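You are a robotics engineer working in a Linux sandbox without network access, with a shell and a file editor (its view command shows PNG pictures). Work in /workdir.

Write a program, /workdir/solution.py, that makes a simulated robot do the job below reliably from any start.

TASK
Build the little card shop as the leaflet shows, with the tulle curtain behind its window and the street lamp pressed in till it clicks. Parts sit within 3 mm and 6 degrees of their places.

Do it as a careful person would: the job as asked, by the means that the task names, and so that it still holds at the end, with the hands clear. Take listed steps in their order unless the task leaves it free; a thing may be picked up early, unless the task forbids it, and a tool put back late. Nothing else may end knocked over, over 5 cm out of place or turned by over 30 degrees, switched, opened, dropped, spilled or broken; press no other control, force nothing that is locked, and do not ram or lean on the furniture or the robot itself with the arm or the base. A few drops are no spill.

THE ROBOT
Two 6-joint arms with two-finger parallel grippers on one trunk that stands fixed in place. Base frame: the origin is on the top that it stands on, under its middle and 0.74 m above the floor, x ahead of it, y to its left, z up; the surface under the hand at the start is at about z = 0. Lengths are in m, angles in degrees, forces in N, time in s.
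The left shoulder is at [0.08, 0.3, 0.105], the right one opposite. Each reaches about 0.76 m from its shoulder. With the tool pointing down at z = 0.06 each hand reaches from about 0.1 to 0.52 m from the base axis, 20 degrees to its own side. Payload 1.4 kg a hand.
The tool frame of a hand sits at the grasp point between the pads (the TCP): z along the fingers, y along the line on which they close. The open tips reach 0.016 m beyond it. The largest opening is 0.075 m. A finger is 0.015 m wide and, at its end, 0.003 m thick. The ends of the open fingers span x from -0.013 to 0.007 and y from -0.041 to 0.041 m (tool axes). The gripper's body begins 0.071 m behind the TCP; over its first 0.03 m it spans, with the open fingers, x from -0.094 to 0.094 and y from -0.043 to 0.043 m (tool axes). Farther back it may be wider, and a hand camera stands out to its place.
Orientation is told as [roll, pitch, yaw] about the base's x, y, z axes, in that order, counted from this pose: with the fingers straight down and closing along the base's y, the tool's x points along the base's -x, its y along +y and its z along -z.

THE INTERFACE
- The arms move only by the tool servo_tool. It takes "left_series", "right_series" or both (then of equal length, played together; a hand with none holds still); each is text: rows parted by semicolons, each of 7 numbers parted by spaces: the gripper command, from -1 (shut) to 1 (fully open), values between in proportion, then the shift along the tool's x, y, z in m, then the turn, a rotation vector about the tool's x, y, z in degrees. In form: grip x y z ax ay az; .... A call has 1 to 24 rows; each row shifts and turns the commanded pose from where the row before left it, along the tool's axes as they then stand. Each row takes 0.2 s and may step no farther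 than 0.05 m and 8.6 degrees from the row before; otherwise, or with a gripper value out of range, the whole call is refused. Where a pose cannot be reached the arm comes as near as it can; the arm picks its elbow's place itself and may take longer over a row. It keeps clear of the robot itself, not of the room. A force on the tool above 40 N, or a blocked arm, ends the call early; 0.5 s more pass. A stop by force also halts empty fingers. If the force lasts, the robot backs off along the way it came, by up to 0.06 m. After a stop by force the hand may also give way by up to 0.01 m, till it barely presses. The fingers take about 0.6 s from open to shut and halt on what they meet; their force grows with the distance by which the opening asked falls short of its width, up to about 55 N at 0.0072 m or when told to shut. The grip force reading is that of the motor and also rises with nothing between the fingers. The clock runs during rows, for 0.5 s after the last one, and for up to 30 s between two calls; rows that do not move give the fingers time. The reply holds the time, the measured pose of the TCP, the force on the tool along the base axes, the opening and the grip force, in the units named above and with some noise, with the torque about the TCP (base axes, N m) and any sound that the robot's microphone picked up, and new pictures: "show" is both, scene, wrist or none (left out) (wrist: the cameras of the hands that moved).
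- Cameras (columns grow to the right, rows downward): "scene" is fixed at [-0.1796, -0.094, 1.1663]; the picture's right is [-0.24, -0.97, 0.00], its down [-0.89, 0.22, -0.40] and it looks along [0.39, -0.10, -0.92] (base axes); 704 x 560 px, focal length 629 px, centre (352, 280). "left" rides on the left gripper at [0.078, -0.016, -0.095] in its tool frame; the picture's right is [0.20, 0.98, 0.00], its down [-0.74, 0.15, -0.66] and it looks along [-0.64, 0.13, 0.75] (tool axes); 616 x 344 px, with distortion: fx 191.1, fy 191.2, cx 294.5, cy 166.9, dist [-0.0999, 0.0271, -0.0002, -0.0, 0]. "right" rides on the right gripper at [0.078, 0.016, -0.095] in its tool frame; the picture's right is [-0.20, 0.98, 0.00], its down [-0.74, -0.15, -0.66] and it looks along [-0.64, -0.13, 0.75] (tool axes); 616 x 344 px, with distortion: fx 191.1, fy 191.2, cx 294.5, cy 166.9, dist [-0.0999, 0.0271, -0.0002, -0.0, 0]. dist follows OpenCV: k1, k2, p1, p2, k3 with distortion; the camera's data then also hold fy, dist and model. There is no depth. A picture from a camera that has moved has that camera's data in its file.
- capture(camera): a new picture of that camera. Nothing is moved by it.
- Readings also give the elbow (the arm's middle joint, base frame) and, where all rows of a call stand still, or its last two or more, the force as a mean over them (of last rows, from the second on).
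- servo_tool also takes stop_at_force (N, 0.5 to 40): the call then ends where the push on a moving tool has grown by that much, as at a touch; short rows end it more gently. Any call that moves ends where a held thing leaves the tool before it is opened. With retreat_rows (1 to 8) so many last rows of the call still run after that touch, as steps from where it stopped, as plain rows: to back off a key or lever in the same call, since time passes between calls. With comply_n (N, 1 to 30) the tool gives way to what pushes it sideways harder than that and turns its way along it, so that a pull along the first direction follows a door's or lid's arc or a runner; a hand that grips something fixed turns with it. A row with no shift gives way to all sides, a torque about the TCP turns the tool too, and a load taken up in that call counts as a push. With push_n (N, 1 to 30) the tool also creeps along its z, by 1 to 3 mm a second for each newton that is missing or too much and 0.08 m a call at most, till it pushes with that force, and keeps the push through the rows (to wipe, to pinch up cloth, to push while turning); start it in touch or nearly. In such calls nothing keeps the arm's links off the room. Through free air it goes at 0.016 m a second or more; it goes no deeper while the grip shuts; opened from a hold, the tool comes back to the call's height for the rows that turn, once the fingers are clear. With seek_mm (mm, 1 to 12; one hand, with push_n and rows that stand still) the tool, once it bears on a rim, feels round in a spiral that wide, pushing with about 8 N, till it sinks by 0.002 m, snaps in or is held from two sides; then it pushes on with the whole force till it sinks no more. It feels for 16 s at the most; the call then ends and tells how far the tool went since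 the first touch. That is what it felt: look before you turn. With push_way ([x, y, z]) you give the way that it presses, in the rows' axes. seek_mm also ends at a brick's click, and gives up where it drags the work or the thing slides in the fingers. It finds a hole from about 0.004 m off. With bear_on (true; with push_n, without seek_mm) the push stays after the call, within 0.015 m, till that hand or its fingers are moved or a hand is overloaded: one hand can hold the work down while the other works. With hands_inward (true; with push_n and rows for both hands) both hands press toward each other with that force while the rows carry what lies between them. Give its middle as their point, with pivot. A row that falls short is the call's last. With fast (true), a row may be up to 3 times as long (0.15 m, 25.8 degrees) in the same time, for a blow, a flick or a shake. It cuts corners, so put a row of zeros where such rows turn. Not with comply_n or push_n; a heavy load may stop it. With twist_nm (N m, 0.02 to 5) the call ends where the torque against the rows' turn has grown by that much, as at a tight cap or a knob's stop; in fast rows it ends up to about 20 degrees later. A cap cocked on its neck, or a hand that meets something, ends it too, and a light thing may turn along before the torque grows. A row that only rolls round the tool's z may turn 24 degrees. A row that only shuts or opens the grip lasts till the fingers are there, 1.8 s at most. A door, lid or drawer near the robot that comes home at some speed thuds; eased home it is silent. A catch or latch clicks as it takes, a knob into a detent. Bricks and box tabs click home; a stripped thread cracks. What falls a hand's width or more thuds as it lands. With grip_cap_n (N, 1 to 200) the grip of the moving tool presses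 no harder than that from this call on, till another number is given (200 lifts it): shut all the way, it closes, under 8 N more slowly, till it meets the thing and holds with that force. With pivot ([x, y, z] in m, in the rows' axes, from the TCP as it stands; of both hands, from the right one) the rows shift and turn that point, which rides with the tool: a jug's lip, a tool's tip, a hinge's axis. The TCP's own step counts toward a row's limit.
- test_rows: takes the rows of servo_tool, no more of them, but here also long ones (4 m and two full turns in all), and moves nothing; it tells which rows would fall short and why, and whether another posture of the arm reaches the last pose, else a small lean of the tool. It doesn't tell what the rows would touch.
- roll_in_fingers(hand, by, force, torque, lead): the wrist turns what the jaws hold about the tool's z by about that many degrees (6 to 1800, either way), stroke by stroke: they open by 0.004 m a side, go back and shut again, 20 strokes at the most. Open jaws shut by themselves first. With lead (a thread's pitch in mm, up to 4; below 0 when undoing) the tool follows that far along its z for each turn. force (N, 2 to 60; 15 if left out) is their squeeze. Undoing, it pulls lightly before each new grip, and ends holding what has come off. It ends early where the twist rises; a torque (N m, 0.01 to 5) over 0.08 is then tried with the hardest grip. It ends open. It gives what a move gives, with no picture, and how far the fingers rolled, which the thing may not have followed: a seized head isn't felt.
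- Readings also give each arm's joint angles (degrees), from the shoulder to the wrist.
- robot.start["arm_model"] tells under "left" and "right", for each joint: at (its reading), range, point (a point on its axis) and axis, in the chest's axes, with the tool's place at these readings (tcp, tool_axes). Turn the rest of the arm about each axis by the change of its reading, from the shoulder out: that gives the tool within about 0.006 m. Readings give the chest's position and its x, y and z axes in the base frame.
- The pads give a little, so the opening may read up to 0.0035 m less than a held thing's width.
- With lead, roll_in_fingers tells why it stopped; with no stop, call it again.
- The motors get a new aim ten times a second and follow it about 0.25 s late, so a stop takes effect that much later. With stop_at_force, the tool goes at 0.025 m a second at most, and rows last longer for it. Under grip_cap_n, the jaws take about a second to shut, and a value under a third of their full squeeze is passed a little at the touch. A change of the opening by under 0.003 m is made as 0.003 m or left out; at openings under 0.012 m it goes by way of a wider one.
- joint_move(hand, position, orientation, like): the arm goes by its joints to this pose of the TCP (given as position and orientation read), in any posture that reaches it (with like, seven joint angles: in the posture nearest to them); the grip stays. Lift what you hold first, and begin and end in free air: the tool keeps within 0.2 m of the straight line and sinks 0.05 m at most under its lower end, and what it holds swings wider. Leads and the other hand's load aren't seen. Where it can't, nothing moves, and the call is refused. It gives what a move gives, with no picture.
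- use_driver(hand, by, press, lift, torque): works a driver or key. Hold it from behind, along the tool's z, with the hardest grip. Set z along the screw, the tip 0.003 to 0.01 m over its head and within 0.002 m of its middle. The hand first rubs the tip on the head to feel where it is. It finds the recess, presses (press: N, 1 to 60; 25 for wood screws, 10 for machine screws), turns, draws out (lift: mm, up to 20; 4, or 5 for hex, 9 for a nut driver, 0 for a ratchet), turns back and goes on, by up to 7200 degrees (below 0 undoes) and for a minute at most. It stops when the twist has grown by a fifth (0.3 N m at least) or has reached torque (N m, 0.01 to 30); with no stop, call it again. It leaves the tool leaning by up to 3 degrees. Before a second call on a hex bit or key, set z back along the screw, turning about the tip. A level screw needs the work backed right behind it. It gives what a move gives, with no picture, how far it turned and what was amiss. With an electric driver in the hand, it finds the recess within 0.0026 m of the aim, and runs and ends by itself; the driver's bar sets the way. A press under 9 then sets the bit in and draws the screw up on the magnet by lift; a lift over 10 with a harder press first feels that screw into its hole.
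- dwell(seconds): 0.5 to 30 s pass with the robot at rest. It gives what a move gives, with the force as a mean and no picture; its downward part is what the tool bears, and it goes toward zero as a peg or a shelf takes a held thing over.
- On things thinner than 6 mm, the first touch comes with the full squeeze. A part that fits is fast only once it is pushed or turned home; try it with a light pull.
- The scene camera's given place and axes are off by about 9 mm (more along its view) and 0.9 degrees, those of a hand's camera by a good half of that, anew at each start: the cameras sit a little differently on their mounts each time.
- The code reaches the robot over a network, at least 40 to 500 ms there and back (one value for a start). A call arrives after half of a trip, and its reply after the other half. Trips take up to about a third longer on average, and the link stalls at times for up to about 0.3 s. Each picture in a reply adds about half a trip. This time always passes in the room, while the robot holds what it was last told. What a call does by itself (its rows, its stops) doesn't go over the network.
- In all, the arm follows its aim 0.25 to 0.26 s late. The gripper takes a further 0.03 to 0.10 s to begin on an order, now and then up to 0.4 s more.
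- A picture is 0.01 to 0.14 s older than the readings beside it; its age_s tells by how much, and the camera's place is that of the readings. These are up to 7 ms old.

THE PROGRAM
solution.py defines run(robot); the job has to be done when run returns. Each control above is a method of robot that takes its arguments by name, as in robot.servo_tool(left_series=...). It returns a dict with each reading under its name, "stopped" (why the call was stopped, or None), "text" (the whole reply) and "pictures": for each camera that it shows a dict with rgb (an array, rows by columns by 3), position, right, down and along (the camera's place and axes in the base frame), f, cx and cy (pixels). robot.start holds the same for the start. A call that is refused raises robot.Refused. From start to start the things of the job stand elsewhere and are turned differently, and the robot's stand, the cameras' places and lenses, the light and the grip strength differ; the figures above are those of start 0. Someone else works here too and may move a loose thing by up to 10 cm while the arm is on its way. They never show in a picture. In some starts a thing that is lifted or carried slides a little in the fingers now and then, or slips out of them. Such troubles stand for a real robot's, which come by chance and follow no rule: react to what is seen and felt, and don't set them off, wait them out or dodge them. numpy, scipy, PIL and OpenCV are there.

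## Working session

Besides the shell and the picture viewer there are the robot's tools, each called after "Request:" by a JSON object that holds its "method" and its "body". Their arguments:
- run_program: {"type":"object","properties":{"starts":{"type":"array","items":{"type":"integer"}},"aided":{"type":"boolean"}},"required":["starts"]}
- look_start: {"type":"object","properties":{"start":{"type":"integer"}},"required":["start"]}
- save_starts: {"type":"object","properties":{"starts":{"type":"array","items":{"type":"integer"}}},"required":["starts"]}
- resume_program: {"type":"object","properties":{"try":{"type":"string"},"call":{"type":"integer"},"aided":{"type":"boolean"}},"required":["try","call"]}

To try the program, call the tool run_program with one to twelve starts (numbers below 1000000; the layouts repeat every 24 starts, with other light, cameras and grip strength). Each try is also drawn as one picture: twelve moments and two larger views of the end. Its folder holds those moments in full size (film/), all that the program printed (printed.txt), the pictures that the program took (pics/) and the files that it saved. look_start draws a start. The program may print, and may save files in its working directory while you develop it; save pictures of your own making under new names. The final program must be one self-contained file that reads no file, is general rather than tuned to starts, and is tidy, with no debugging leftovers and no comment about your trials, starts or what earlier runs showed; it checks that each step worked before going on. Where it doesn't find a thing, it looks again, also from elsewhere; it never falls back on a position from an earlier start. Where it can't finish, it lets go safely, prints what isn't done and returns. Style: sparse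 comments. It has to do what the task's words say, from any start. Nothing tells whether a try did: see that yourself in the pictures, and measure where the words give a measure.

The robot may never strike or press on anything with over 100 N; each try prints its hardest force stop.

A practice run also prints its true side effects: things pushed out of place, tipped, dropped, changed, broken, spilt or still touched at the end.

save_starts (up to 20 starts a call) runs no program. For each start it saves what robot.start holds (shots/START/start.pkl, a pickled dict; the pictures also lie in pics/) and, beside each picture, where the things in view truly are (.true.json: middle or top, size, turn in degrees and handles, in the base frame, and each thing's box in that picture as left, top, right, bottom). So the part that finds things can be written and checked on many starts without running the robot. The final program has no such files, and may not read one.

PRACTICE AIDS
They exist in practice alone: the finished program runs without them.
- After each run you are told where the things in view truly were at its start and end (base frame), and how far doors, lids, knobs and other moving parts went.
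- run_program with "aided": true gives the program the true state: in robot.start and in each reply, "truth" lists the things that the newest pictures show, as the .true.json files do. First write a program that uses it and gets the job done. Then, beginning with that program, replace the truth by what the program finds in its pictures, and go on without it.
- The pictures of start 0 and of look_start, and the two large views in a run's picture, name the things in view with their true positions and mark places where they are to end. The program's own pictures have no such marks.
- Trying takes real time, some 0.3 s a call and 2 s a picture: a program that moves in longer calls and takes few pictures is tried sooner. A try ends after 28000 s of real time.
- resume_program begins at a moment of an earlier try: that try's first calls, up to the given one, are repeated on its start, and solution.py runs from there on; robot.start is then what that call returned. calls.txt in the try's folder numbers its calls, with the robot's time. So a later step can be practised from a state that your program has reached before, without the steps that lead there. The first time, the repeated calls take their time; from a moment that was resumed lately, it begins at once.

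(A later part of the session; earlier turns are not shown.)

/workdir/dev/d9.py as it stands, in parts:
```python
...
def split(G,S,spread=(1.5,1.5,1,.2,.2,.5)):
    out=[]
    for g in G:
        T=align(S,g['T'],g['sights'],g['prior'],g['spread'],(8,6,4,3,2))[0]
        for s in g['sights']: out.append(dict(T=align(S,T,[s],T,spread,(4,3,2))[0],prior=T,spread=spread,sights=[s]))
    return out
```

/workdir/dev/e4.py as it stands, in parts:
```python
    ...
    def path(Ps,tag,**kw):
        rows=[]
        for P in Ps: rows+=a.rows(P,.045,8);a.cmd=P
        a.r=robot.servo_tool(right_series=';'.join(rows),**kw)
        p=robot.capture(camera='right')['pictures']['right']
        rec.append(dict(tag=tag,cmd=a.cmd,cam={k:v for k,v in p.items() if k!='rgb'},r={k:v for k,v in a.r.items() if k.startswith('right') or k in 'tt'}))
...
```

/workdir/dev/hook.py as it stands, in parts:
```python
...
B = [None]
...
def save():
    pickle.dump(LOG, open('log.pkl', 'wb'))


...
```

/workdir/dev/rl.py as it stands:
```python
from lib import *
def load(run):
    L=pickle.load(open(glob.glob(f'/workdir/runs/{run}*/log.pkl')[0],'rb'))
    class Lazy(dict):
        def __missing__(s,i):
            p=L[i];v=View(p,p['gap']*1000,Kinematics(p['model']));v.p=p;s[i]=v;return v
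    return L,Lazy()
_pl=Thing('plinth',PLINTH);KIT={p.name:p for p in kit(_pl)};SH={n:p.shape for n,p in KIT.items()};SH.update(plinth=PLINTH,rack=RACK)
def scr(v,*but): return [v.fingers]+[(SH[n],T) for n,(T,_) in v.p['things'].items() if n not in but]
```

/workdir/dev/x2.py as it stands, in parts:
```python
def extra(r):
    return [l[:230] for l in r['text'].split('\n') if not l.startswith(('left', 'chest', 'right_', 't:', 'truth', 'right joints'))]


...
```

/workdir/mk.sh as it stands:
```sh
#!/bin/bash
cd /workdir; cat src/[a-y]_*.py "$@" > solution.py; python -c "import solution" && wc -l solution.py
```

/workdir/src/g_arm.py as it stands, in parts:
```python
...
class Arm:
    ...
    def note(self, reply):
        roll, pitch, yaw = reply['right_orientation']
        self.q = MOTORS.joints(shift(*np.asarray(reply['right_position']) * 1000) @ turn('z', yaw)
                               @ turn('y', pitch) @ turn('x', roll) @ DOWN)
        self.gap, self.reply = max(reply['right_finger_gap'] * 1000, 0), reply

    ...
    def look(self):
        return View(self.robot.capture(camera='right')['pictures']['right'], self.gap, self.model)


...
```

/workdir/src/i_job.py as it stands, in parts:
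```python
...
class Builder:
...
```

```bash
cd /workdir && ls runs | tail -4; cat > /tmp/t.py <<'E'
import sys;sys.path.insert(0,'/workdir/dev')
from rl import *
L,V=load('012')
for i,p in enumerate(L):
    if i<28: continue
    print(i,p['tag'],[(t['name'][:8],t['tilt'],t['foot_top_z'],t['centre'][:2]) for t in p['truth'] if t['name'] in('tulle curtain','arched gate','shop plinth')])
E
python /tmp/t.py | cut -c1-250; grep -n "" runs/012*/calls.txt | sed -n 1,3p; grep -c capture runs/012*/calls.txt; grep capture runs/012*/calls.txt | sed -n 34,38p; sed -n '/== curtain/,/== rear/p' runs/012*/printed.txt | cut -c1-300
```

```text
009_start9
010_start7
011_start7
012_start7
28 curtain [('shop pli', 0, [0.0, 0.101], [0.277, -0.409]), ('tulle cu', 2, [0.006, 0.084], [0.217, -0.24]), ('arched g', 0, [0.006, 0.074], [0.215, -0.15])]
29 curtain [('shop pli', 0, [0.0, 0.101], [0.277, -0.409]), ('tulle cu', 1, [0.022, 0.1], [0.216, -0.241]), ('arched g', 0, [0.006, 0.074], [0.215, -0.15])]
30 curtain [('shop pli', 0, [0.0, 0.101], [0.277, -0.409]), ('tulle cu', 17, [0.117, 0.203], [0.207, -0.246]), ('arched g', 0, [0.006, 0.074], [0.215, -0.15])]
31 curtain [('shop pli', 0, [0.0, 0.101], [0.277, -0.409]), ('tulle cu', 7, [0.115, 0.197], [0.266, -0.434]), ('arched g', 0, [0.006, 0.074], [0.215, -0.15])]
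32 curtain [('shop pli', 0, [0.0, 0.101], [0.277, -0.409]), ('tulle cu', 0, [0.022, 0.1], [0.27, -0.437]), ('arched g', 0, [0.006, 0.074], [0.215, -0.15])]
33 curtain [('shop pli', 0, [0.0, 0.101], [0.277, -0.409]), ('tulle cu', 1, [0.019, 0.097], [0.27, -0.436]), ('arched g', 0, [0.006, 0.074], [0.215, -0.15])]
34 curtain [('shop pli', 0, [0.0, 0.101], [0.277, -0.409]), ('tulle cu', 1, [0.018, 0.096], [0.271, -0.436]), ('arched g', 0, [0.006, 0.074], [0.215, -0.15])]
35 curtain [('shop pli', 0, [0.0, 0.101], [0.277, -0.409]), ('tulle cu', 11, [0.008, 0.085], [0.262, -0.435]), ('arched g', 0, [0.006, 0.074], [0.215, -0.15])]
36 rear wall [('shop pli', 0, [0.0, 0.101], [0.277, -0.409]), ('tulle cu', 11, [0.008, 0.085], [0.262, -0.435]), ('arched g', 0, [0.006, 0.074], [0.215, -0.15])]
37 rear wall [('shop pli', 0, [0.0, 0.101], [0.277, -0.409]), ('tulle cu', 11, [0.008, 0.085], [0.262, -0.435]), ('arched g', 0, [0.006, 0.074], [0.215, -0.15])]
38 rear wall [('shop pli', 0, [0.0, 0.101], [0.277, -0.409]), ('tulle cu', 11, [0.008, 0.085], [0.262, -0.435]), ('arched g', 0, [0.006, 0.074], [0.215, -0.15])]
39 rear wall [('shop pli', 0, [0.0, 0.101], [0.277, -0.409]), ('tulle cu', 11, [0.008, 0.085], [0.262, -0.435]), ('arched g', 0, [0.006, 0.074], [0.215, -0.15])]
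40 rear wall [('shop pli', 0, [0.0, 0.101], [0.277, -0.409]), ('tulle cu', 11, [0.008, 0.085], [0.262, -0.435]), ('arched g', 0, [0.006, 0.074], [0.215, -0.15])]
41 rear wall [('shop pli', 0, [0.0, 0.101], [0.277, -0.409]), ('tulle cu', 11, [0.008, 0.085], [0.262, -0.435]), ('arched g', 0, [0.006, 0.074], [0.215, -0.15])]
42 rear wall [('shop pli', 0, [0.0, 0.101], [0.277, -0.409]), ('tulle cu', 11, [0.008, 0.085], [0.262, -0.435]), ('arched g', 0, [0.006, 0.074], [0.215, -0.15])]
43 rear wall [('shop pli', 0, [0.0, 0.101], [0.277, -0.409]), ('tulle cu', 11, [0.008, 0.085], [0.262, -0.435]), ('arched g', 0, [0.006, 0.074], [0.215, -0.15])]
44 rear wall [('shop pli', 0, [0.0, 0.101], [0.277, -0.409]), ('tulle cu', 11, [0.008, 0.085], [0.262, -0.435]), ('arched g', 0, [0.006, 0.074], [0.215, -0.15])]
45 left wall [('shop pli', 0, [0.0, 0.101], [0.277, -0.409]), ('tulle cu', 11, [0.008, 0.085], [0.262, -0.435]), ('arched g', 0, [0.006, 0.074], [0.215, -0.15])]
46 left wall [('shop pli', 0, [0.0, 0.101], [0.277, -0.409]), ('tulle cu', 11, [0.008, 0.085], [0.262, -0.435]), ('arched g', 0, [0.006, 0.074], [0.215, -0.15])]
47 left wall [('shop pli', 0, [0.0, 0.101], [0.277, -0.409]), ('tulle cu', 11, [0.008, 0.085], [0.262, -0.435]), ('arched g', 0, [0.006, 0.074], [0.216, -0.15])]
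48 left wall [('shop pli', 0, [0.0, 0.101], [0.277, -0.409]), ('tulle cu', 11, [0.008, 0.085], [0.262, -0.435]), ('arched g', 0, [0.006, 0.074], [0.216, -0.15])]
49 left wall [('shop pli', 0, [0.0, 0.101], [0.277, -0.409]), ('tulle cu', 11, [0.008, 0.085], [0.262, -0.435]), ('arched g', 0, [0.006, 0.074], [0.216, -0.15])]
50 left wall [('shop pli', 0, [0.0, 0.101], [0.277, -0.409]), ('tulle cu', 11, [0.008, 0.085], [0.262, -0.435]), ('arched g', 0, [0.006, 0.074], [0.216, -0.15])]
51 left wall [('shop pli', 0, [0.0, 0.101], [0.277, -0.409]), ('tulle cu', 11, [0.008, 0.085], [0.262, -0.435]), ('arched g', 0, [0.006, 0.074], [0.216, -0.15])]
52 left wall [('shop pli', 0, [0.0, 0.101], [0.277, -0.409]), ('tulle cu', 11, [0.008, 0.085], [0.262, -0.435]), ('arched g', 0, [0.006, 0.074], [0.216, -0.15])]
53 left wall [('shop pli', 0, [0.0, 0.101], [0.277, -0.409]), ('tulle cu', 11, [0.008, 0.085], [0.262, -0.435]), ('arched g', 0, [0.006, 0.074], [0.216, -0.15])]
54 right wall [('shop pli', 0, [0.0, 0.101], [0.277, -0.409]), ('tulle cu', 11, [0.008, 0.085], [0.262, -0.435]), ('arched g', 0, [0.006, 0.074], [0.216, -0.15])]
55 right wall [('shop pli', 0, [0.0, 0.101], [0.277, -0.409]), ('tulle cu', 11, [0.008, 0.085], [0.262, -0.435]), ('arched g', 0, [0.006, 0.074], [0.216, -0.15])]
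56 right wall [('shop pli', 0, [0.0, 0.101], [0.277, -0.409]), ('tulle cu', 11, [0.008, 0.085], [0.262, -0.435]), ('arched g', 0, [0.006, 0.074], [0.216, -0.15])]
57 right wall [('shop pli', 0, [0.0, 0.101], [0.277, -0.409]), ('tulle cu', 11, [0.008, 0.085], [0.262, -0.435]), ('arched g', 0, [0.006, 0.074], [0.216, -0.15])]
58 right wall [('shop pli', 0, [0.0, 0.101], [0.277, -0.409]), ('tulle cu', 11, [0.008, 0.085], [0.262, -0.435]), ('arched g', 0, [0.006, 0.074], [0.216, -0.15])]
59 right wall [('shop pli', 0, [0.0, 0.101], [0.277, -0.409]), ('tulle cu', 11, [0.008, 0.085], [0.262, -0.435]), ('arched g', 0, [0.006, 0.074], [0.216, -0.15])]
60 right wall [('shop pli', 0, [0.0, 0.101], [0.277, -0.409]), ('tulle cu', 11, [0.008, 0.085], [0.262, -0.435]), ('arched g', 0, [0.006, 0.074], [0.216, -0.15])]
61 right wall [('shop pli', 0, [0.0, 0.101], [0.277, -0.409]), ('tulle cu', 11, [0.008, 0.085], [0.262, -0.435]), ('arched g', 0, [0.006, 0.074], [0.216, -0.15])]
62 right wall [('shop pli', 0, [0.0, 0.101], [0.277, -0.409]), ('tulle cu', 11, [0.008, 0.085], [0.262, -0.435]), ('arched g', 0, [0.006, 0.074], [0.216, -0.15])]
63 gate [('shop pli', 0, [0.0, 0.101], [0.277, -0.409]), ('tulle cu', 11, [0.008, 0.085], [0.262, -0.435]), ('arched g', 0, [0.006, 0.074], [0.216, -0.15])]
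64 gate [('shop pli', 0, [0.0, 0.101], [0.277, -0.409]), ('tulle cu', 11, [0.008, 0.085], [0.262, -0.435]), ('arched g', 0, [0.006, 0.074], [0.216, -0.15])]
65 gate [('shop pli', 0, [0.0, 0.101], [0.277, -0.409]), ('tulle cu', 11, [0.008, 0.085], [0.262, -0.435]), ('arched g', 0, [0.022, 0.09], [0.215, -0.149])]
66 gate [('shop pli', 0, [0.0, 0.101], [0.277, -0.409]), ('tulle cu', 11, [0.008, 0.085], [0.262, -0.435]), ('arched g', 0, [0.118, 0.186], [0.216, -0.15])]
67 gate [('shop pli', 0, [0.0, 0.101], [0.277, -0.409]), ('tulle cu', 11, [0.008, 0.085], [0.262, -0.435]), ('arched g', 3, [0.118, 0.187], [0.237, -0.369])]
68 gate [('shop pli', 0, [0.0, 0.101], [0.277, -0.409]), ('tulle cu', 11, [0.008, 0.085], [0.262, -0.435]), ('arched g', 0, [0.025, 0.093], [0.239, -0.37])]
69 gate [('shop pli', 0, [0.0, 0.101], [0.277, -0.409]), ('tulle cu', 11, [0.008, 0.085], [0.262, -0.435]), ('arched g', 1, [0.021, 0.089], [0.24, -0.371])]
70 gate [('shop pli', 0, [0.0, 0.101], [0.277, -0.409]), ('tulle cu', 11, [0.008, 0.085], [0.262, -0.435]), ('arched g', 1, [0.02, 0.089], [0.241, -0.371])]
71 gate [('shop pli', 0, [0.0, 0.101], [0.277, -0.409]), ('tulle cu', 11, [0.008, 0.085], [0.262, -0.435]), ('arched g', 0, [0.008, 0.076], [0.239, -0.37])]
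72 front wall [('shop pli', 0, [0.0, 0.101], [0.277, -0.409]), ('tulle cu', 11, [0.008, 0.085], [0.262, -0.435]), ('arched g', 0, [0.008, 0.076], [0.239, -0.37])]
73 front wall [('shop pli', 0, [0.0, 0.101], [0.277, -0.409]), ('tulle cu', 11, [0.008, 0.085], [0.262, -0.435]), ('arched g', 0, [0.008, 0.076], [0.239, -0.37])]
74 front wall [('shop pli', 0, [0.0, 0.101], [0.277, -0.409]), ('tulle cu', 11, [0.008, 0.085], [0.262, -0.435]), ('arched g', 0, [0.008, 0.076], [0.239, -0.37])]
75 front wall [('shop pli', 0, [0.0, 0.101], [0.277, -0.409]), ('tulle cu', 11, [0.008, 0.085], [0.262, -0.435]), ('arched g', 0, [0.008, 0.076], [0.239, -0.37])]
76 front wall [('shop pli', 0, [0.0, 0.101], [0.277, -0.409]), ('tulle cu', 11, [0.008, 0.085], [0.262, -0.435]), ('arched g', 0, [0.008, 0.076], [0.239, -0.37])]
77 front wall [('shop pli', 0, [0.0, 0.101], [0.277, -0.409]), ('tulle cu', 11, [0.008, 0.085], [0.262, -0.435]), ('arched g', 0, [0.008, 0.076], [0.239, -0.37])]
78 front wall [('shop pli', 0, [0.0, 0.101], [0.277, -0.409]), ('tulle cu', 11, [0.008, 0.085], [0.262, -0.435]), ('arched g', 0, [0.008, 0.076], [0.239, -0.37])]
79 front wall [('shop pli', 0, [0.0, 0.101], [0.277, -0.409]), ('tulle cu', 11, [0.008, 0.085], [0.262, -0.435]), ('arched g', 0, [0.008, 0.076], [0.239, -0.37])]
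1:1 0.1 s capture
2:2 1.6 s servo_tool
3:3 2.4 s joint_move
81
147 196.8 s capture
151 199.7 s capture
173 227.8 s capture
186 245.6 s capture
190 257.7 s capture
== curtain cost 1.7 tilt -0 [ 0.  0. 76.] pic 27
 gap 2.2 force 60 [0.76 0.76 0.72]
  seen in hand [ 0.99 -0.13  0.13  0.17  0.08  0.13] 0.70 plinth [ 0.19 -0.39  0.01] [ 98. 449. 110.  80.   8.]
  peck 2 [ 2.31  0.56 -0.02] h 3.6 -> [2.27 0.52 0.01] z -1.4  F 3
  peck 2 [-1.19 -0.08 -0.12] h 3.0 -> [-0.26  0.93 -0.18] z -4.7 IN F -1
  peck 1 [ 0.37  1.03 -0.01] h 3.8 -> [0.92 0.84 0.12] z -3.7 IN F 1
  peck 2 [-0.04 -1.12  0.18] h 4.0 -> [ 0.13 -1.37  0.21] z -0.2  F 6
  seen in hand [ 0.98 -0.16  0.1   0.32 -0.07  0.23] 0.66 plinth [-0.01  0.31 -0.06] [ 94. 467. 103.  80.   8.]
  peck 7 [0.35 0.06 0.05] h 2.0 -> [0.69 0.74 0.08] z -3.9 IN F -0
 home  [-0.29  0.16 -8.54 -0.1   0.1   0.04] [-0.3, -0.2, 6.3] []
 true (array([ 26.26, -14.54,   8.  , 180.  ]), 11) want [  26.   -8.    8. -180.]
== rear wall cost 1.0 tilt -15 [ 0.  0. 66.] pic 36
```

```bash
cd /workdir && cat > /tmp/t.py <<'E'
import sys;sys.path.insert(0,'/workdir/dev')
from rl import *
import json
for s in range(24):
    t=json.load(open(f'/workdir/shots/{s}/pics/000_scene.true.json'));t=t if isinstance(t,list) else t.get('things',t)
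    print(s,[(x['name'][:9],x['tilt']) for x in t if x['tilt']],end=' | ')
print()
print([x for x in t if 'curt' in x['name']])
L,V=load('012')
for i,p in enumerate(L[:29]):
    print(i,p['tag'],[(t['name'][:8],t['tilt']) for t in p['truth'] if t['tilt']],end=' | ')
E
python /tmp/t.py | cut -c1-2500; sed -n 140,153p runs/012*/calls.txt; tail -32 runs/012*/printed.txt | cut -c1-250; ls runs/012*; ls start0 start0/pics
```

```text
0 [('striped r', 2), ('short sid', 2), ('short sid', 2), ('shop fron', 2), ('tulle cur', 2)] | 1 [('striped r', 2), ('short sid', 2), ('short sid', 2), ('shop fron', 2), ('tulle cur', 2)] | 2 [('striped r', 2), ('short sid', 2), ('short sid', 2), ('shop fron', 2), ('tulle cur', 2)] | 3 [('striped r', 2), ('short sid', 2), ('shop fron', 2), ('tulle cur', 2)] | 4 [('striped r', 2), ('short sid', 2), ('short sid', 2), ('shop fron', 2), ('tulle cur', 2)] | 5 [('striped r', 2), ('short sid', 2), ('short sid', 2), ('shop fron', 2), ('tulle cur', 2)] | 6 [('striped r', 2), ('short sid', 2), ('short sid', 2), ('shop fron', 2), ('tulle cur', 2)] | 7 [('striped r', 2), ('short sid', 2), ('short sid', 2), ('shop fron', 2), ('tulle cur', 2)] | 8 [('striped r', 2), ('short sid', 2), ('short sid', 2), ('shop fron', 2), ('tulle cur', 2)] | 9 [('striped r', 2), ('short sid', 2), ('short sid', 2), ('shop fron', 2), ('tulle cur', 2)] | 10 [('striped r', 2), ('short sid', 2), ('short sid', 2), ('shop fron', 2), ('tulle cur', 2)] | 11 [('striped r', 2), ('short sid', 2), ('short sid', 2), ('shop fron', 2), ('tulle cur', 2)] | 12 [('striped r', 2), ('short sid', 2), ('short sid', 2), ('shop fron', 2), ('tulle cur', 2)] | 13 [('striped r', 2), ('short sid', 2), ('short sid', 2), ('shop fron', 2), ('tulle cur', 2)] | 14 [('striped r', 2), ('short sid', 2), ('short sid',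 2), ('shop fron', 2), ('tulle cur', 2)] | 15 [('striped r', 2), ('short sid', 2), ('short sid', 2), ('shop fron', 2), ('tulle cur', 2)] | 16 [('striped r', 2), ('short sid', 2), ('short sid', 2), ('shop fron', 2), ('tulle cur', 2)] | 17 [('striped r', 2), ('short sid', 2), ('short sid', 2), ('shop fron', 2), ('tulle cur', 2)] | 18 [('striped r', 2), ('short sid', 2), ('short sid', 2), ('shop fron', 2), ('tulle cur', 2)] | 19 [('striped r', 2), ('short sid', 2), ('short sid', 2), ('shop fron', 2), ('tulle cur', 2)] | 20 [('striped r', 2), ('short sid', 2), ('short sid', 2), ('shop fron', 2), ('tulle cur', 2)] | 21 [('striped r', 2), ('short sid', 2), ('short sid', 2), ('shop fron', 2), ('tulle cur', 2)] | 22 [('striped r', 2), ('short sid', 2), ('shop fron', 2), ('tulle cur', 2)] | 23 [('striped r', 2), ('short sid', 2), ('short sid', 2), ('shop fron', 2), ('tulle cur', 2)] | 
[{'name': 'tulle curtain', 'centre': [0.166, -0.317, 0.045], 'size': [0.066, 0.003, 0.078], 'yaw': -87.0, 'tilt': 2, 'foot_top_z': [0.006, 0.084], 'box': [378, 319, 386, 331]}]
0 cal [('striped ', 2), ('short si', 2), ('short si', 2), ('shop fro', 2), ('tulle cu', 2)] | 1 cal [('striped ', 2), ('short si', 2), ('short si', 2), ('shop fro', 2), ('tulle cu', 2)] | 2 cal [('striped ', 2), ('short si', 2), ('short si', 2), ('shop fro', 2), ('tulle cu', 2)] | 3 cal [('striped ', 2), ('short si', 2), ('short si', 2), ('shop fro', 2), ('tulle cu', 2)] | 4 cal [('striped ', 2), ('short si', 2), ('short si', 2), ('shop fro', 2), ('tulle cu', 2)] | 5 cal [('striped ', 2), ('short si', 2), ('short si', 2), ('shop fro', 2), ('tulle cu', 2)] | 6 cal [('striped ', 2), ('short si', 2), ('short si', 2), ('shop fro', 2), ('tulle cu', 2)] | 7 cal [('striped ', 2), ('short si', 2), ('short si', 2), ('shop fro', 2), ('tulle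 cu', 2)] | 8 cal [('striped ', 2), ('short si', 2), ('short si', 2), ('shop fro', 2), ('tulle cu', 2)] | 9 counter [('striped ', 2), ('short si', 2), ('short si', 2), ('shop fro', 2), ('tulle cu', 2)] | 10 counter [('striped ', 2), ('short si', 2), ('short si', 2), ('shop fro', 2), ('tulle cu', 2)] | 11 counter [('striped ', 2), ('short si', 2), ('short si', 2), ('shop fro', 2), ('tulle cu', 2)] | 12 counter [('striped ', 2), ('short si', 2), ('short si', 2), ('shop fro', 2), ('tulle cu', 2)] | 13 counter [('striped ', 2), ('short si', 2), ('short si', 2), ('shop fro', 2), ('tulle cu', 2)] | 14 counter [('striped ', 2), ('short si', 2), ('short si', 2), ('shop fro', 2), ('tulle cu', 2)] | 15 counter [('striped ', 2), ('short si', 2), ('short si', 2), ('shop fro', 2), ('tulle cu', 2), ('little s', 1)] | 16 counter [('striped ', 2), ('short si', 2), ('short si', 2), ('shop fro', 2), ('tulle cu', 2), ('little s', 1)] | 17 counter [('striped ', 2), ('short si', 2), ('short si', 2), ('shop fro', 2), ('tulle cu', 2)] | 18 dress form [('striped ', 2), ('short si', 2), ('short si', 2), ('shop fro', 2), ('tulle cu', 2)] | 19 dress form [('striped ', 2), ('short si', 2), ('short si', 2), ('shop fro', 2), ('tulle cu', 2)] | 20 dress form [('striped ', 2), ('short si', 2), ('short si', 2), ('shop fro', 2), ('tulle cu', 2), ('little d', 1)] | 21 dress form [('striped ', 2), ('short si', 2), ('short si', 2), ('shop fro', 2), ('tulle cu', 2), ('little d', 3)] | 22 dress form [('striped ', 2), ('short si', 2), ('short si', 2), ('shop fro', 2), ('tulle cu', 2)] | 23 dress form [('striped ', 2), ('short si', 2), ('short si', 2), ('shop fro', 2), ('tulle cu', 2), ('little d', 1)] | 24 dress form [('striped ', 2), ('short si', 2), ('short si', 2), (
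140 182.8 s capture
141 185.2 s servo_tool
142 185.3 s capture
143 190.8 s servo_tool
144 194.3 s servo_tool
145 194.4 s capture
146 196.7 s servo_tool
147 196.8 s capture
148 197.8 s servo_tool
149 198.7 s servo_tool
150 199.6 s servo_tool
151 199.7 s capture
152 201.4 s servo_tool
153 203.1 s servo_tool
== right wall cost 0.5 tilt -15 [ 0.  0. 70.] pic 54
 gap 2.0 force 59 [0.7  0.64 0.57]
  seen in hand [ 0.92  0.   -0.07  0.03  0.18 -0.  ] 0.76 plinth [-0.28  0.15  0.05] 1.0
  peck 1 [1.11 0.34 0.16] h 3.6 -> [0.7  1.1  0.05] z -3.6 IN F 0
  peck 2 [-1.87  0.5   0.16] h 2.4 -> [-1.19  0.14  0.11] z -2.0  F 1
  peck 2 [ 0.04  1.36 -0.21] h 2.8 -> [-0.59  0.7  -0.12] z -3.6 IN F 1
  peck 2 [-1.29 -1.03  0.14] h 2.9 -> [-1.54 -1.1   0.09] z 2.2  F 4
  seen in hand [ 0.99 -0.03 -0.04 -0.09  0.3   0.11] 0.69 plinth [-0.49  0.03  0.06] 1.0
  peck 2 [-0.23 -0.21 -0.03] h 3.5 -> [ 0.41 -0.37  0.19] z -3.6 IN F -1
 home  [ -0.04   1.2  -81.93   0.35   0.3   -0.06] [1.7, -1.4, 10.1] []
 true (array([ 72.67,  19.27,  16.  , -90.  ]), 0) want [ 72.  20.  16. -90.]
== gate cost 0.1 tilt -5 [ 0.  0. 60.] pic 63
 gap 2.2 force 59 [0.6  0.59 0.57]
  seen in hand [-0.14 -0.08 -0.04  0.29 -0.02  0.3 ] 0.56 plinth [ 0.13 -0.14 -0.04] [ 50. 126.  83.  40.   7.]
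  peck 1 [1.17 0.14 0.03] h 3.3 -> [1.94 1.4  0.08] z -1.5  F 5
  peck 2 [-2.03 -0.06 -0.11] h 4.5 -> [-1.4   1.35 -0.09] z -1.6  F 3
  peck 1 [ 0.02  1.19 -0.04] h 4.5 -> [ 0.76  1.66 -0.1 ] z -1.6  F 6
  peck 1 [ 0.21 -1.36  0.22] h 1.8 -> [0.61 0.43 0.36] z -5.3 IN F 0
  seen in hand [-0.13 -0.06 -0.03  0.24 -0.04  0.19] 0.51 plinth [-0.31  0.28  0.08] 1.0
  peck 3 [ 0.07 -0.27  0.04] h 2.8 -> [ 0.36  0.97 -0.1 ] z -5.1 IN F 0
 home  [-0.51 -0.04 -9.46  0.11 -0.13 -0.21] [-0.4, 0.2, 4.2] []
 true (array([-38.33, -38.67,   8.  , 180.  ]), 0) want [ -38.  -39.    8. -180.]
== front wall cost 4.4 tilt -15 [-17.   0.  76.] pic 72
 gap 2.2 force 59 [0.77 0.65 0.8 ]
  seen in hand [ 0.36 -0.12 -0.23  0.12  0.02  0.03] 0.83 plinth [ 0.4  -0.43 -0.04] [ 49. 112.  68.  39.   6.]
  peck 2 [1.54 0.32 0.31] h 5.9 -> [0.39 0.72 0.24] z -4.3 IN F -2
  peck 2 [-1.99  0.44  0.04] h 4.5 -> [-2.15  0.52 -0.01] z -1.0  F 4
  peck 2 [ 0.11  0.98 -0.11] h 3.9 -> [ 0.01  0.96 -0.13] z -4.3 IN F 1
  peck 2 [ 0.19 -1.11 -0.11] h 4.4 -> [-0.33 -0.63 -0.03] z -3.7 IN F 1
  seen in hand [ 0.3  -0.11 -0.24  0.15 -0.06 -0.  ] 0.83 plinth [ 0.5  -0.34 -0.03] [ 46. 125.  63.  40.   6.]
  peck 4 [-0.03  0.35  0.04] h 5.1 -> [-0.49  1.4  -0.05] z -3.3 IN F 0
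TROUBLE stopped in row 18 (right hand): the force on the tool passed its limit at 44 N (the readings are from after the stop); the commanded pose is now the measured one
calls.txt
film
film.png
log.pkl
pics
printed.txt
solution.py
start0:
pics

start0/pics:
000_left.json
000_left.png
000_right.json
000_right.png
000_scene.json
000_scene.png
```

```bash
cd /workdir && sed -n 172,188p runs/012*/calls.txt; python - <<'E'
import json
d=json.load(open('start0/pics/000_scene.json'));print(str(d)[:1500])
E
```

```text
172 227.6 s servo_tool
173 227.8 s capture
174 229.5 s servo_tool
175 231.1 s servo_tool
176 232.8 s servo_tool
177 234.4 s servo_tool
178 236.0 s servo_tool
179 237.7 s servo_tool
180 239.4 s servo_tool
181 240.6 s servo_tool
182 242.2 s servo_tool
183 243.2 s servo_tool
184 244.0 s servo_tool
185 245.4 s servo_tool
186 245.6 s capture
187 247.3 s servo_tool
188 252.9 s servo_tool
{'position': [-0.1796, -0.094, 1.1663], 'right': [-0.2417, -0.9703, 0.0], 'down': [-0.8881, 0.2212, -0.403], 'along': [0.391, -0.0974, -0.9152], 'f': 629.2, 'cx': 352.0, 'cy': 280.0, 'age_s': 0.078}
```

View /workdir/start0/pics/000_scene.png

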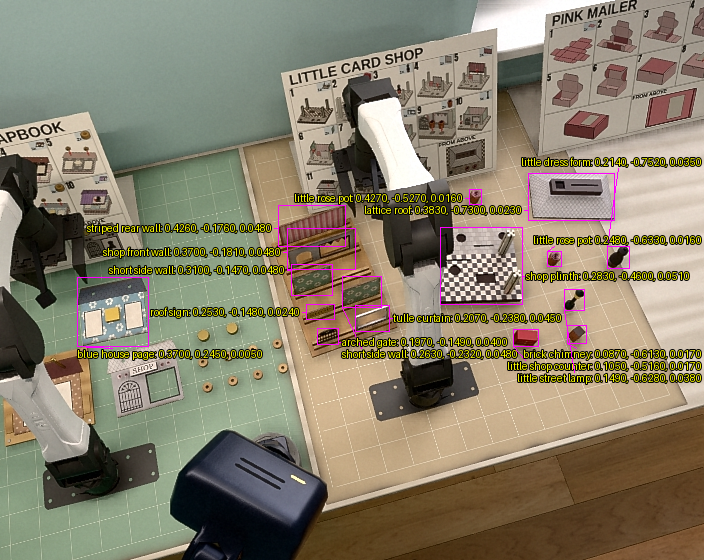

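```bash
cd /workdir && cat > dev/x3.py <<'E'

def run(robot):
    b = B[0] = Builder(robot); arm = b.arm
    def show(tag):
        TAG[0] = tag; arm.look(); t = TRUTH['tulle curtain'][0][1]
        print(tag, 't %.1f' % arm.reply['t'], 'gap %.1f' % arm.gap, t['tilt'], t['centre'], t['foot_top_z'], arm.reply['right_position'], arm.reply['right_ft_force'])
    arm.opening = 0
    show('held')
    arm.note(robot.servo_tool(right_series='%.3f 0 0 0 0 0 0' % (13 / 37.5 - 1))); show('open')
    for i in range(4):
        arm.note(robot.dwell(seconds=1 + 2 * i)); show('wait')
    save()
E
./mk.sh dev/hook.py dev/x3.py
```

```text
1192 solution.py
```

Request:
{"method": "resume_program", "body": {"try": "012_start7", "call": 183, "aided": true}}

```text
start 7: the program ran to its end; ended at 264 s after 11 calls; force stops 0; side effects: cs curtain is still touched; picture: runs/013_start7/film.png
truly, at the start (base frame, m): shop plinth middle [0.277, -0.409, 0.051], turned -91.0 degrees; striped rear wall middle [0.441, -0.2, 0.048], turned -90.0 degrees; short side wall middle [0.273, -0.24, 0.048], turned -90.0 degrees; short side wall middle [0.329, -0.16, 0.048], turned -90.0 degrees; shop front wall middle [0.385, -0.2, 0.048], turned -90.0 degrees; tulle curtain middle [0.217, -0.24, 0.045], turned -90.0 degrees; arched gate middle [0.215, -0.15, 0.04], turned -90.0 degrees; little dress form middle [0.254, -0.595, 0.035], turned 125.0 degrees; little shop counter middle [0.142, -0.502, 0.017], turned -58.0 degrees; little rose pot middle [0.352, -0.561, 0.016], turned -112.0 degrees; little rose pot middle [0.399, -0.486, 0.016], turned -54.0 degrees; lattice roof middle [0.365, -0.708, 0.023], turned -90.0 degrees; roof sign middle [0.271, -0.155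, 0.024], turned -90.0 degrees; brick chimney middle [0.058, -0.53, 0.017], turned 61.0 degrees; little street lamp middle [0.219, -0.68, 0.038], turned 113.0 degrees; blue house page middle [0.37, 0.245, 0.005], turned -92.0 degrees
truly, at the end (base frame, m): shop plinth middle [0.277, -0.409, 0.051], turned -91.0 degrees; striped rear wall middle [0.441, -0.2, 0.048], turned -90.0 degrees; short side wall middle [0.273, -0.24, 0.048], turned -90.0 degrees; short side wall middle [0.329, -0.16, 0.048], turned -90.0 degrees; shop front wall middle [0.385, -0.2, 0.048], turned -90.0 degrees; tulle curtain middle [0.266, -0.435, 0.047], turned 89.0 degrees; arched gate middle [0.215, -0.15, 0.04], turned -90.0 degrees; little dress form middle [0.291, -0.435, 0.043], turned 148.0 degrees; little shop counter middle [0.312, -0.376, 0.025], turned -91.0 degrees; little rose pot middle [0.352, -0.561, 0.016], turned -112.0 degrees; little rose pot middle [0.399, -0.486, 0.016], turned -54.0 degrees; lattice roof middle [0.365, -0.708, 0.023], turned -90.0 degrees; roof sign middle [0.271, -0.155, 0.024], turned -90.0 degrees; brick chimney middle [0.058, -0.53, 0.017], turned 61.0 degrees; little street lamp middle [0.219, -0.68, 0.038], turned 113.0 degrees; blue house page middle [0.37, 0.245, 0.005], turned -92.0 degrees
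held t 243.2 gap 2.2 0 [0.269, -0.435, 0.047] [0.008, 0.086] [0.2726, -0.4336, 0.0851] [1.6, -2.6, 1.5]
open t 244.4 gap 13.1 4 [0.266, -0.435, 0.047] [0.008, 0.086] [0.2728, -0.4331, 0.0851] [0.0, -0.8, 0.3]
wait t 246.2 gap 13.1 4 [0.266, -0.435, 0.047] [0.008, 0.086] [0.2728, -0.4331, 0.0851] [0.1, -0.4, -0.1]
wait t 250.0 gap 13.1 4 [0.266, -0.435, 0.047] [0.008, 0.086] [0.2728, -0.4331, 0.0851] [0.6, -0.3, -0.1]
wait t 255.8 gap 13.1 4 [0.266, -0.435, 0.047] [0.008, 0.086] [0.2728, -0.4331, 0.0851] [0.7, -1.0, -1.1]
wait t 263.6 gap 13.1 4 [0.266, -0.435, 0.047] [0.008, 0.086] [0.2728, -0.4331, 0.0851] [0.9, -0.2, -0.5]
```

```bash
cd /workdir && cat > dev/x3.py <<'E'

def run(robot):
    b = B[0] = Builder(robot); arm = b.arm
    def show(tag):
        TAG[0] = tag; arm.look(); t = TRUTH['tulle curtain'][0][1]
        print(tag, 't %.1f' % arm.reply['t'], 'gap %.1f' % arm.gap, t['tilt'], t['centre'], t['foot_top_z'], arm.reply['right_position'], arm.reply['right_ft_force'], extra(arm.reply))
    arm.opening = 0
    show('held')
    arm.note(robot.servo_tool(right_series=';'.join(['-1 0 0 0 0 0 0'] * 10), push_n=20)); show('pushed')
    arm.note(robot.servo_tool(right_series=';'.join(['-1 0 0 0 0 0 0'] * 2))); show('after')
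    for g in (3.2, 6.4, 9.6, 13, 18, 24, 30):
        arm.note(robot.servo_tool(right_series='%.4f 0 0 0 0 0 0' % (g / 37.5 - 1)))
        arm.note(robot.dwell(seconds=1)); show('open %.1f' % g)
    save()
E
./mk.sh dev/hook.py dev/x3.py
```

```text
1194 solution.py
```

Request:
{"method": "resume_program", "body": {"try": "012_start7", "call": 183, "aided": true}}

```text
start 7: the program crashed; ended at 243 s after 1 calls; force stops 0; side effects: cs curtain is still touched; picture: runs/014_start7/film.png
truly, at the start (base frame, m): shop plinth middle [0.277, -0.409, 0.051], turned -91.0 degrees; striped rear wall middle [0.441, -0.2, 0.048], turned -90.0 degrees; short side wall middle [0.273, -0.24, 0.048], turned -90.0 degrees; short side wall middle [0.329, -0.16, 0.048], turned -90.0 degrees; shop front wall middle [0.385, -0.2, 0.048], turned -90.0 degrees; tulle curtain middle [0.217, -0.24, 0.045], turned -90.0 degrees; arched gate middle [0.215, -0.15, 0.04], turned -90.0 degrees; little dress form middle [0.254, -0.595, 0.035], turned 125.0 degrees; little shop counter middle [0.142, -0.502, 0.017], turned -58.0 degrees; little rose pot middle [0.352, -0.561, 0.016], turned -112.0 degrees; little rose pot middle [0.399, -0.486, 0.016], turned -54.0 degrees; lattice roof middle [0.365, -0.708, 0.023], turned -90.0 degrees; roof sign middle [0.271, -0.155, 0.024], turned -90.0 degrees; brick chimney middle [0.058, -0.53, 0.017], turned 61.0 degrees; little street lamp middle [0.219, -0.68, 0.038], turned 113.0 degrees; blue house page middle [0.37, 0.245, 0.005], turned -92.0 degrees
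truly, at the end (base frame, m): shop plinth middle [0.277, -0.409, 0.051], turned -91.0 degrees; striped rear wall middle [0.441, -0.2, 0.048], turned -90.0 degrees; short side wall middle [0.273, -0.24, 0.048], turned -90.0 degrees; short side wall middle [0.329, -0.16, 0.048], turned -90.0 degrees; shop front wall middle [0.385, -0.2, 0.048], turned -90.0 degrees; tulle curtain middle [0.269, -0.435, 0.047], turned 89.0 degrees; arched gate middle [0.215, -0.15, 0.04], turned -90.0 degrees; little dress form middle [0.291, -0.435, 0.043], turned 148.0 degrees; little shop counter middle [0.312, -0.376, 0.025], turned -91.0 degrees; little rose pot middle [0.352, -0.561, 0.016], turned -112.0 degrees; little rose pot middle [0.399, -0.486, 0.016], turned -54.0 degrees; lattice roof middle [0.365, -0.708, 0.023], turned -90.0 degrees; roof sign middle [0.271, -0.155, 0.024], turned -90.0 degrees; brick chimney middle [0.058, -0.53, 0.017], turned 61.0 degrees; little street lamp middle [0.219, -0.68, 0.038], turned 113.0 degrees; blue house page middle [0.37, 0.245, 0.005], turned -92.0 degrees
Traceback (most recent call last):
  File "solution.py", line 1188, in run
    show('held')
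    ~~~~^^^^^^^^
  File "solution.py", line 1186, in show
    print(tag, 't %.1f' % arm.reply['t'], 'gap %.1f' % arm.gap, t['tilt'], t['centre'], t['foot_top_z'], arm.reply['right_position'], arm.reply['right_ft_force'], extra(arm.reply))
                                                                                                                                                                   ^^^^^
NameError: name 'extra' is not defined
```

```bash
cd /workdir && cat >> dev/hook.py <<'E'


def extra(r):
    return [l[:230] for l in r['text'].split('\n') if not l.startswith(('left', 'chest', 'right_', 't:', 'truth', 'right joints'))]
E
./mk.sh dev/hook.py dev/x3.py
```

```text
1198 solution.py
```

Request:
{"method": "resume_program", "body": {"try": "012_start7", "call": 183, "aided": true}}

```text
start 7: the program ran to its end; ended at 267 s after 26 calls; force stops 0; side effects: cs base is still touched; picture: runs/015_start7/film.png
truly, at the start (base frame, m): shop plinth middle [0.277, -0.409, 0.051], turned -91.0 degrees; striped rear wall middle [0.441, -0.2, 0.048], turned -90.0 degrees; short side wall middle [0.273, -0.24, 0.048], turned -90.0 degrees; short side wall middle [0.329, -0.16, 0.048], turned -90.0 degrees; shop front wall middle [0.385, -0.2, 0.048], turned -90.0 degrees; tulle curtain middle [0.217, -0.24, 0.045], turned -90.0 degrees; arched gate middle [0.215, -0.15, 0.04], turned -90.0 degrees; little dress form middle [0.254, -0.595, 0.035], turned 125.0 degrees; little shop counter middle [0.142, -0.502, 0.017], turned -58.0 degrees; little rose pot middle [0.352, -0.561, 0.016], turned -112.0 degrees; little rose pot middle [0.399, -0.486, 0.016], turned -54.0 degrees; lattice roof middle [0.365, -0.708, 0.023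], turned -90.0 degrees; roof sign middle [0.271, -0.155, 0.024], turned -90.0 degrees; brick chimney middle [0.058, -0.53, 0.017], turned 61.0 degrees; little street lamp middle [0.219, -0.68, 0.038], turned 113.0 degrees; blue house page middle [0.37, 0.245, 0.005], turned -92.0 degrees
truly, at the end (base frame, m): shop plinth middle [0.277, -0.409, 0.051], turned -91.0 degrees; striped rear wall middle [0.441, -0.2, 0.048], turned -90.0 degrees; short side wall middle [0.273, -0.24, 0.048], turned -90.0 degrees; short side wall middle [0.329, -0.16, 0.048], turned -90.0 degrees; shop front wall middle [0.385, -0.2, 0.048], turned -90.0 degrees; tulle curtain middle [0.276, -0.435, 0.046], turned 89.0 degrees; arched gate middle [0.215, -0.15, 0.04], turned -90.0 degrees; little dress form middle [0.328, -0.434, 0.028], turned 85.0 degrees; little shop counter middle [0.312, -0.376, 0.025], turned -91.0 degrees; little rose pot middle [0.352, -0.561, 0.016], turned -112.0 degrees; little rose pot middle [0.399, -0.486, 0.016], turned -54.0 degrees; lattice roof middle [0.365, -0.708, 0.023], turned -90.0 degrees; roof sign middle [0.271, -0.155, 0.024], turned -90.0 degrees; brick chimney middle [0.058, -0.53, 0.017], turned 61.0 degrees; little street lamp middle [0.219, -0.68, 0.038], turned 113.0 degrees; blue house page middle [0.37, 0.245, 0.005], turned -92.0 degrees
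held t 243.2 gap 2.2 0 [0.269, -0.435, 0.047] [0.008, 0.086] [0.2726, -0.4336, 0.0851] [1.6, -2.6, 1.5] []
pushed t 246.0 gap 2.2 2 [0.268, -0.434, 0.047] [0.008, 0.087] [0.2715, -0.4326, 0.0843] [-0.4, -3.2, 18.8] []
after t 247.2 gap 2.2 2 [0.268, -0.434, 0.047] [0.008, 0.087] [0.2716, -0.4326, 0.0843] [-1.3, -3.6, 19.2] []
open 3.2 t 250.0 gap 3.1 2 [0.267, -0.435, 0.047] [0.008, 0.086] [0.2706, -0.4293, 0.0741] [0.1, 0.4, 10.5] []
open 6.4 t 252.6 gap 6.1 2 [0.267, -0.435, 0.047] [0.008, 0.086] [0.2714, -0.428, 0.0718] [0.2, 1.0, 8.6] []
open 9.6 t 255.8 gap 10.1 2 [0.267, -0.435, 0.047] [0.008, 0.086] [0.2729, -0.428, 0.0719] [-0.5, 0.8, 7.9] []
open 13.0 t 258.9 gap 13.1 3 [0.267, -0.435, 0.047] [0.008, 0.086] [0.2741, -0.4277, 0.0721] [0.1, 1.8, 8.4] []
open 18.0 t 261.5 gap 18.0 2 [0.27, -0.435, 0.047] [0.008, 0.086] [0.2749, -0.4275, 0.0721] [0.1, 0.8, 7.6] []
open 24.0 t 264.4 gap 23.9 5 [0.272, -0.435, 0.047] [0.008, 0.086] [0.2759, -0.4272, 0.0721] [0.4, 1.9, 8.0] []
open 30.0 t 267.2 gap 29.9 13 [0.276, -0.435, 0.046] [0.008, 0.085] [0.2766, -0.4267, 0.0718] [0.7, 1.7, 7.4] []
```

```bash
cd /workdir && cat > dev/x3.py <<'E'

def run(robot):
    b = B[0] = Builder(robot); arm = b.arm
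    def show(tag):
        TAG[0] = tag; arm.look(); t = TRUTH['tulle curtain'][0][1]
        print(tag, 't %.1f' % arm.reply['t'], 'gap %.1f' % arm.gap, t['tilt'], t['centre'], t['foot_top_z'], arm.reply['right_position'], arm.reply['right_ft_force'], extra(arm.reply))
    for g in (3.2, 6.3, 9.4, 13, 18):
        arm.note(robot.servo_tool(right_series='%.4f 0 0 0 0 0 0' % (g / 37.5 - 1)))
        arm.note(robot.dwell(seconds=1)); show('open %.1f' % g)
    for g in (13, 9.5, 6.4, 3.3, 6.4, 9.5, 13):
        arm.note(robot.servo_tool(right_series='%.4f 0 0 0 0 0 0' % (g / 37.5 - 1)))
        arm.note(robot.dwell(seconds=1)); show('open %.1f' % g)
    save()
E
./mk.sh dev/hook.py dev/x3.py
```

```text
1197 solution.py
```

Request:
{"method": "resume_program", "body": {"try": "012_start7", "call": 183, "aided": true}}

```text
start 7: the program ran to its end; ended at 278 s after 36 calls; force stops 0; side effects: cs curtain is still touched; picture: runs/016_start7/film.png
truly, at the start (base frame, m): shop plinth middle [0.277, -0.409, 0.051], turned -91.0 degrees; striped rear wall middle [0.441, -0.2, 0.048], turned -90.0 degrees; short side wall middle [0.273, -0.24, 0.048], turned -90.0 degrees; short side wall middle [0.329, -0.16, 0.048], turned -90.0 degrees; shop front wall middle [0.385, -0.2, 0.048], turned -90.0 degrees; tulle curtain middle [0.217, -0.24, 0.045], turned -90.0 degrees; arched gate middle [0.215, -0.15, 0.04], turned -90.0 degrees; little dress form middle [0.254, -0.595, 0.035], turned 125.0 degrees; little shop counter middle [0.142, -0.502, 0.017], turned -58.0 degrees; little rose pot middle [0.352, -0.561, 0.016], turned -112.0 degrees; little rose pot middle [0.399, -0.486, 0.016], turned -54.0 degrees; lattice roof middle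 [0.365, -0.708, 0.023], turned -90.0 degrees; roof sign middle [0.271, -0.155, 0.024], turned -90.0 degrees; brick chimney middle [0.058, -0.53, 0.017], turned 61.0 degrees; little street lamp middle [0.219, -0.68, 0.038], turned 113.0 degrees; blue house page middle [0.37, 0.245, 0.005], turned -92.0 degrees
truly, at the end (base frame, m): shop plinth middle [0.277, -0.409, 0.051], turned -91.0 degrees; striped rear wall middle [0.441, -0.2, 0.048], turned -90.0 degrees; short side wall middle [0.273, -0.24, 0.048], turned -90.0 degrees; short side wall middle [0.329, -0.16, 0.048], turned -90.0 degrees; shop front wall middle [0.385, -0.2, 0.048], turned -90.0 degrees; tulle curtain middle [0.271, -0.435, 0.047], turned 89.0 degrees; arched gate middle [0.215, -0.15, 0.04], turned -90.0 degrees; little dress form middle [0.291, -0.435, 0.043], turned 148.0 degrees; little shop counter middle [0.312, -0.376, 0.025], turned -91.0 degrees; little rose pot middle [0.352, -0.561, 0.016], turned -112.0 degrees; little rose pot middle [0.399, -0.486, 0.016], turned -54.0 degrees; lattice roof middle [0.365, -0.708, 0.023], turned -90.0 degrees; roof sign middle [0.271, -0.155, 0.024], turned -90.0 degrees; brick chimney middle [0.058, -0.53, 0.017], turned 61.0 degrees; little street lamp middle [0.219, -0.68, 0.038], turned 113.0 degrees; blue house page middle [0.37, 0.245, 0.005], turned -92.0 degrees
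open 3.2 t 246.2 gap 4.1 0 [0.269, -0.435, 0.047] [0.008, 0.086] [0.2725, -0.4332, 0.0852] [0.8, -1.2, -0.6] []
open 6.3 t 248.8 gap 6.5 1 [0.269, -0.435, 0.047] [0.008, 0.086] [0.273, -0.433, 0.0851] [0.4, -0.4, -0.1] []
open 9.4 t 251.5 gap 8.8 2 [0.27, -0.435, 0.047] [0.008, 0.086] [0.273, -0.4329, 0.0851] [0.2, -0.5, 0.3] []
open 13.0 t 254.4 gap 13.0 4 [0.271, -0.435, 0.047] [0.008, 0.086] [0.2729, -0.4331, 0.0851] [-0.2, 0.5, -0.5] []
open 18.0 t 257.2 gap 17.8 6 [0.272, -0.435, 0.047] [0.008, 0.086] [0.273, -0.433, 0.0851] [0.6, -0.9, 0.0] []
open 13.0 t 260.0 gap 13.0 4 [0.266, -0.435, 0.047] [0.008, 0.086] [0.2729, -0.4331, 0.0851] [0.9, -0.4, -0.1] []
open 9.5 t 263.1 gap 9.7 2 [0.27, -0.435, 0.047] [0.008, 0.086] [0.273, -0.433, 0.0851] [0.3, -1.1, 0.0] []
open 6.4 t 265.9 gap 7.2 2 [0.267, -0.435, 0.047] [0.008, 0.086] [0.2729, -0.4331, 0.0851] [0.7, -0.8, 0.4] []
open 3.3 t 269.0 gap 2.9 0 [0.268, -0.435, 0.047] [0.008, 0.086] [0.2729, -0.4332, 0.0851] [0.2, -0.4, 1.0] []
open 6.4 t 272.2 gap 5.8 0 [0.268, -0.435, 0.047] [0.008, 0.086] [0.273, -0.433, 0.0851] [0.9, -0.2, 0.9] []
open 9.5 t 275.3 gap 9.7 2 [0.27, -0.435, 0.047] [0.008, 0.086] [0.273, -0.4329, 0.0851] [1.2, -1.7, -0.2] []
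open 13.0 t 277.9 gap 12.8 3 [0.271, -0.435, 0.047] [0.008, 0.086] [0.2729, -0.4331, 0.0851] [0.6, -0.4, -0.1] []
```

```bash
cd /workdir && cat > dev/x3.py <<'E'

def run(robot):
    b = B[0] = Builder(robot); arm = b.arm
    def show(tag):
        TAG[0] = tag; arm.look(); t = TRUTH['tulle curtain'][0][1]; p = TRUTH['shop plinth'][0][1]
        print(tag, 't %.1f' % arm.reply['t'], 'gap %.1f' % arm.gap, t['tilt'], t['centre'], t['yaw'], t['foot_top_z'], p['centre'], p['yaw'], arm.reply['right_position'], arm.reply['right_orientation'], arm.reply['right_wrist_torque'], extra(arm.reply))
    show('held')
    for i in range(2):
        arm.note(robot.servo_tool(right_series=';'.join(['-1 0 0 0 0 0 .5'] * 4))); show('twist')
    arm.note(robot.servo_tool(right_series=';'.join(['-1 0 0 0 0 0 -.3'] * 1))); show('back')
    for g in (13, 18):
        arm.note(robot.servo_tool(right_series='%.4f 0 0 0 0 0 0' % (g / 37.5 - 1)))
        arm.note(robot.dwell(seconds=3)); show('open %.1f' % g)
    arm.note(robot.servo_tool(right_series=';'.join(['%.4f 0 0 -.01 0 0 0' % (18 / 37.5 - 1)] * 4))); show('up')
    for i in range(3):
        arm.note(robot.dwell(seconds=30)); show('wait')
    save()
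E
./mk.sh dev/hook.py dev/x3.py
```

```text
1201 solution.py
```

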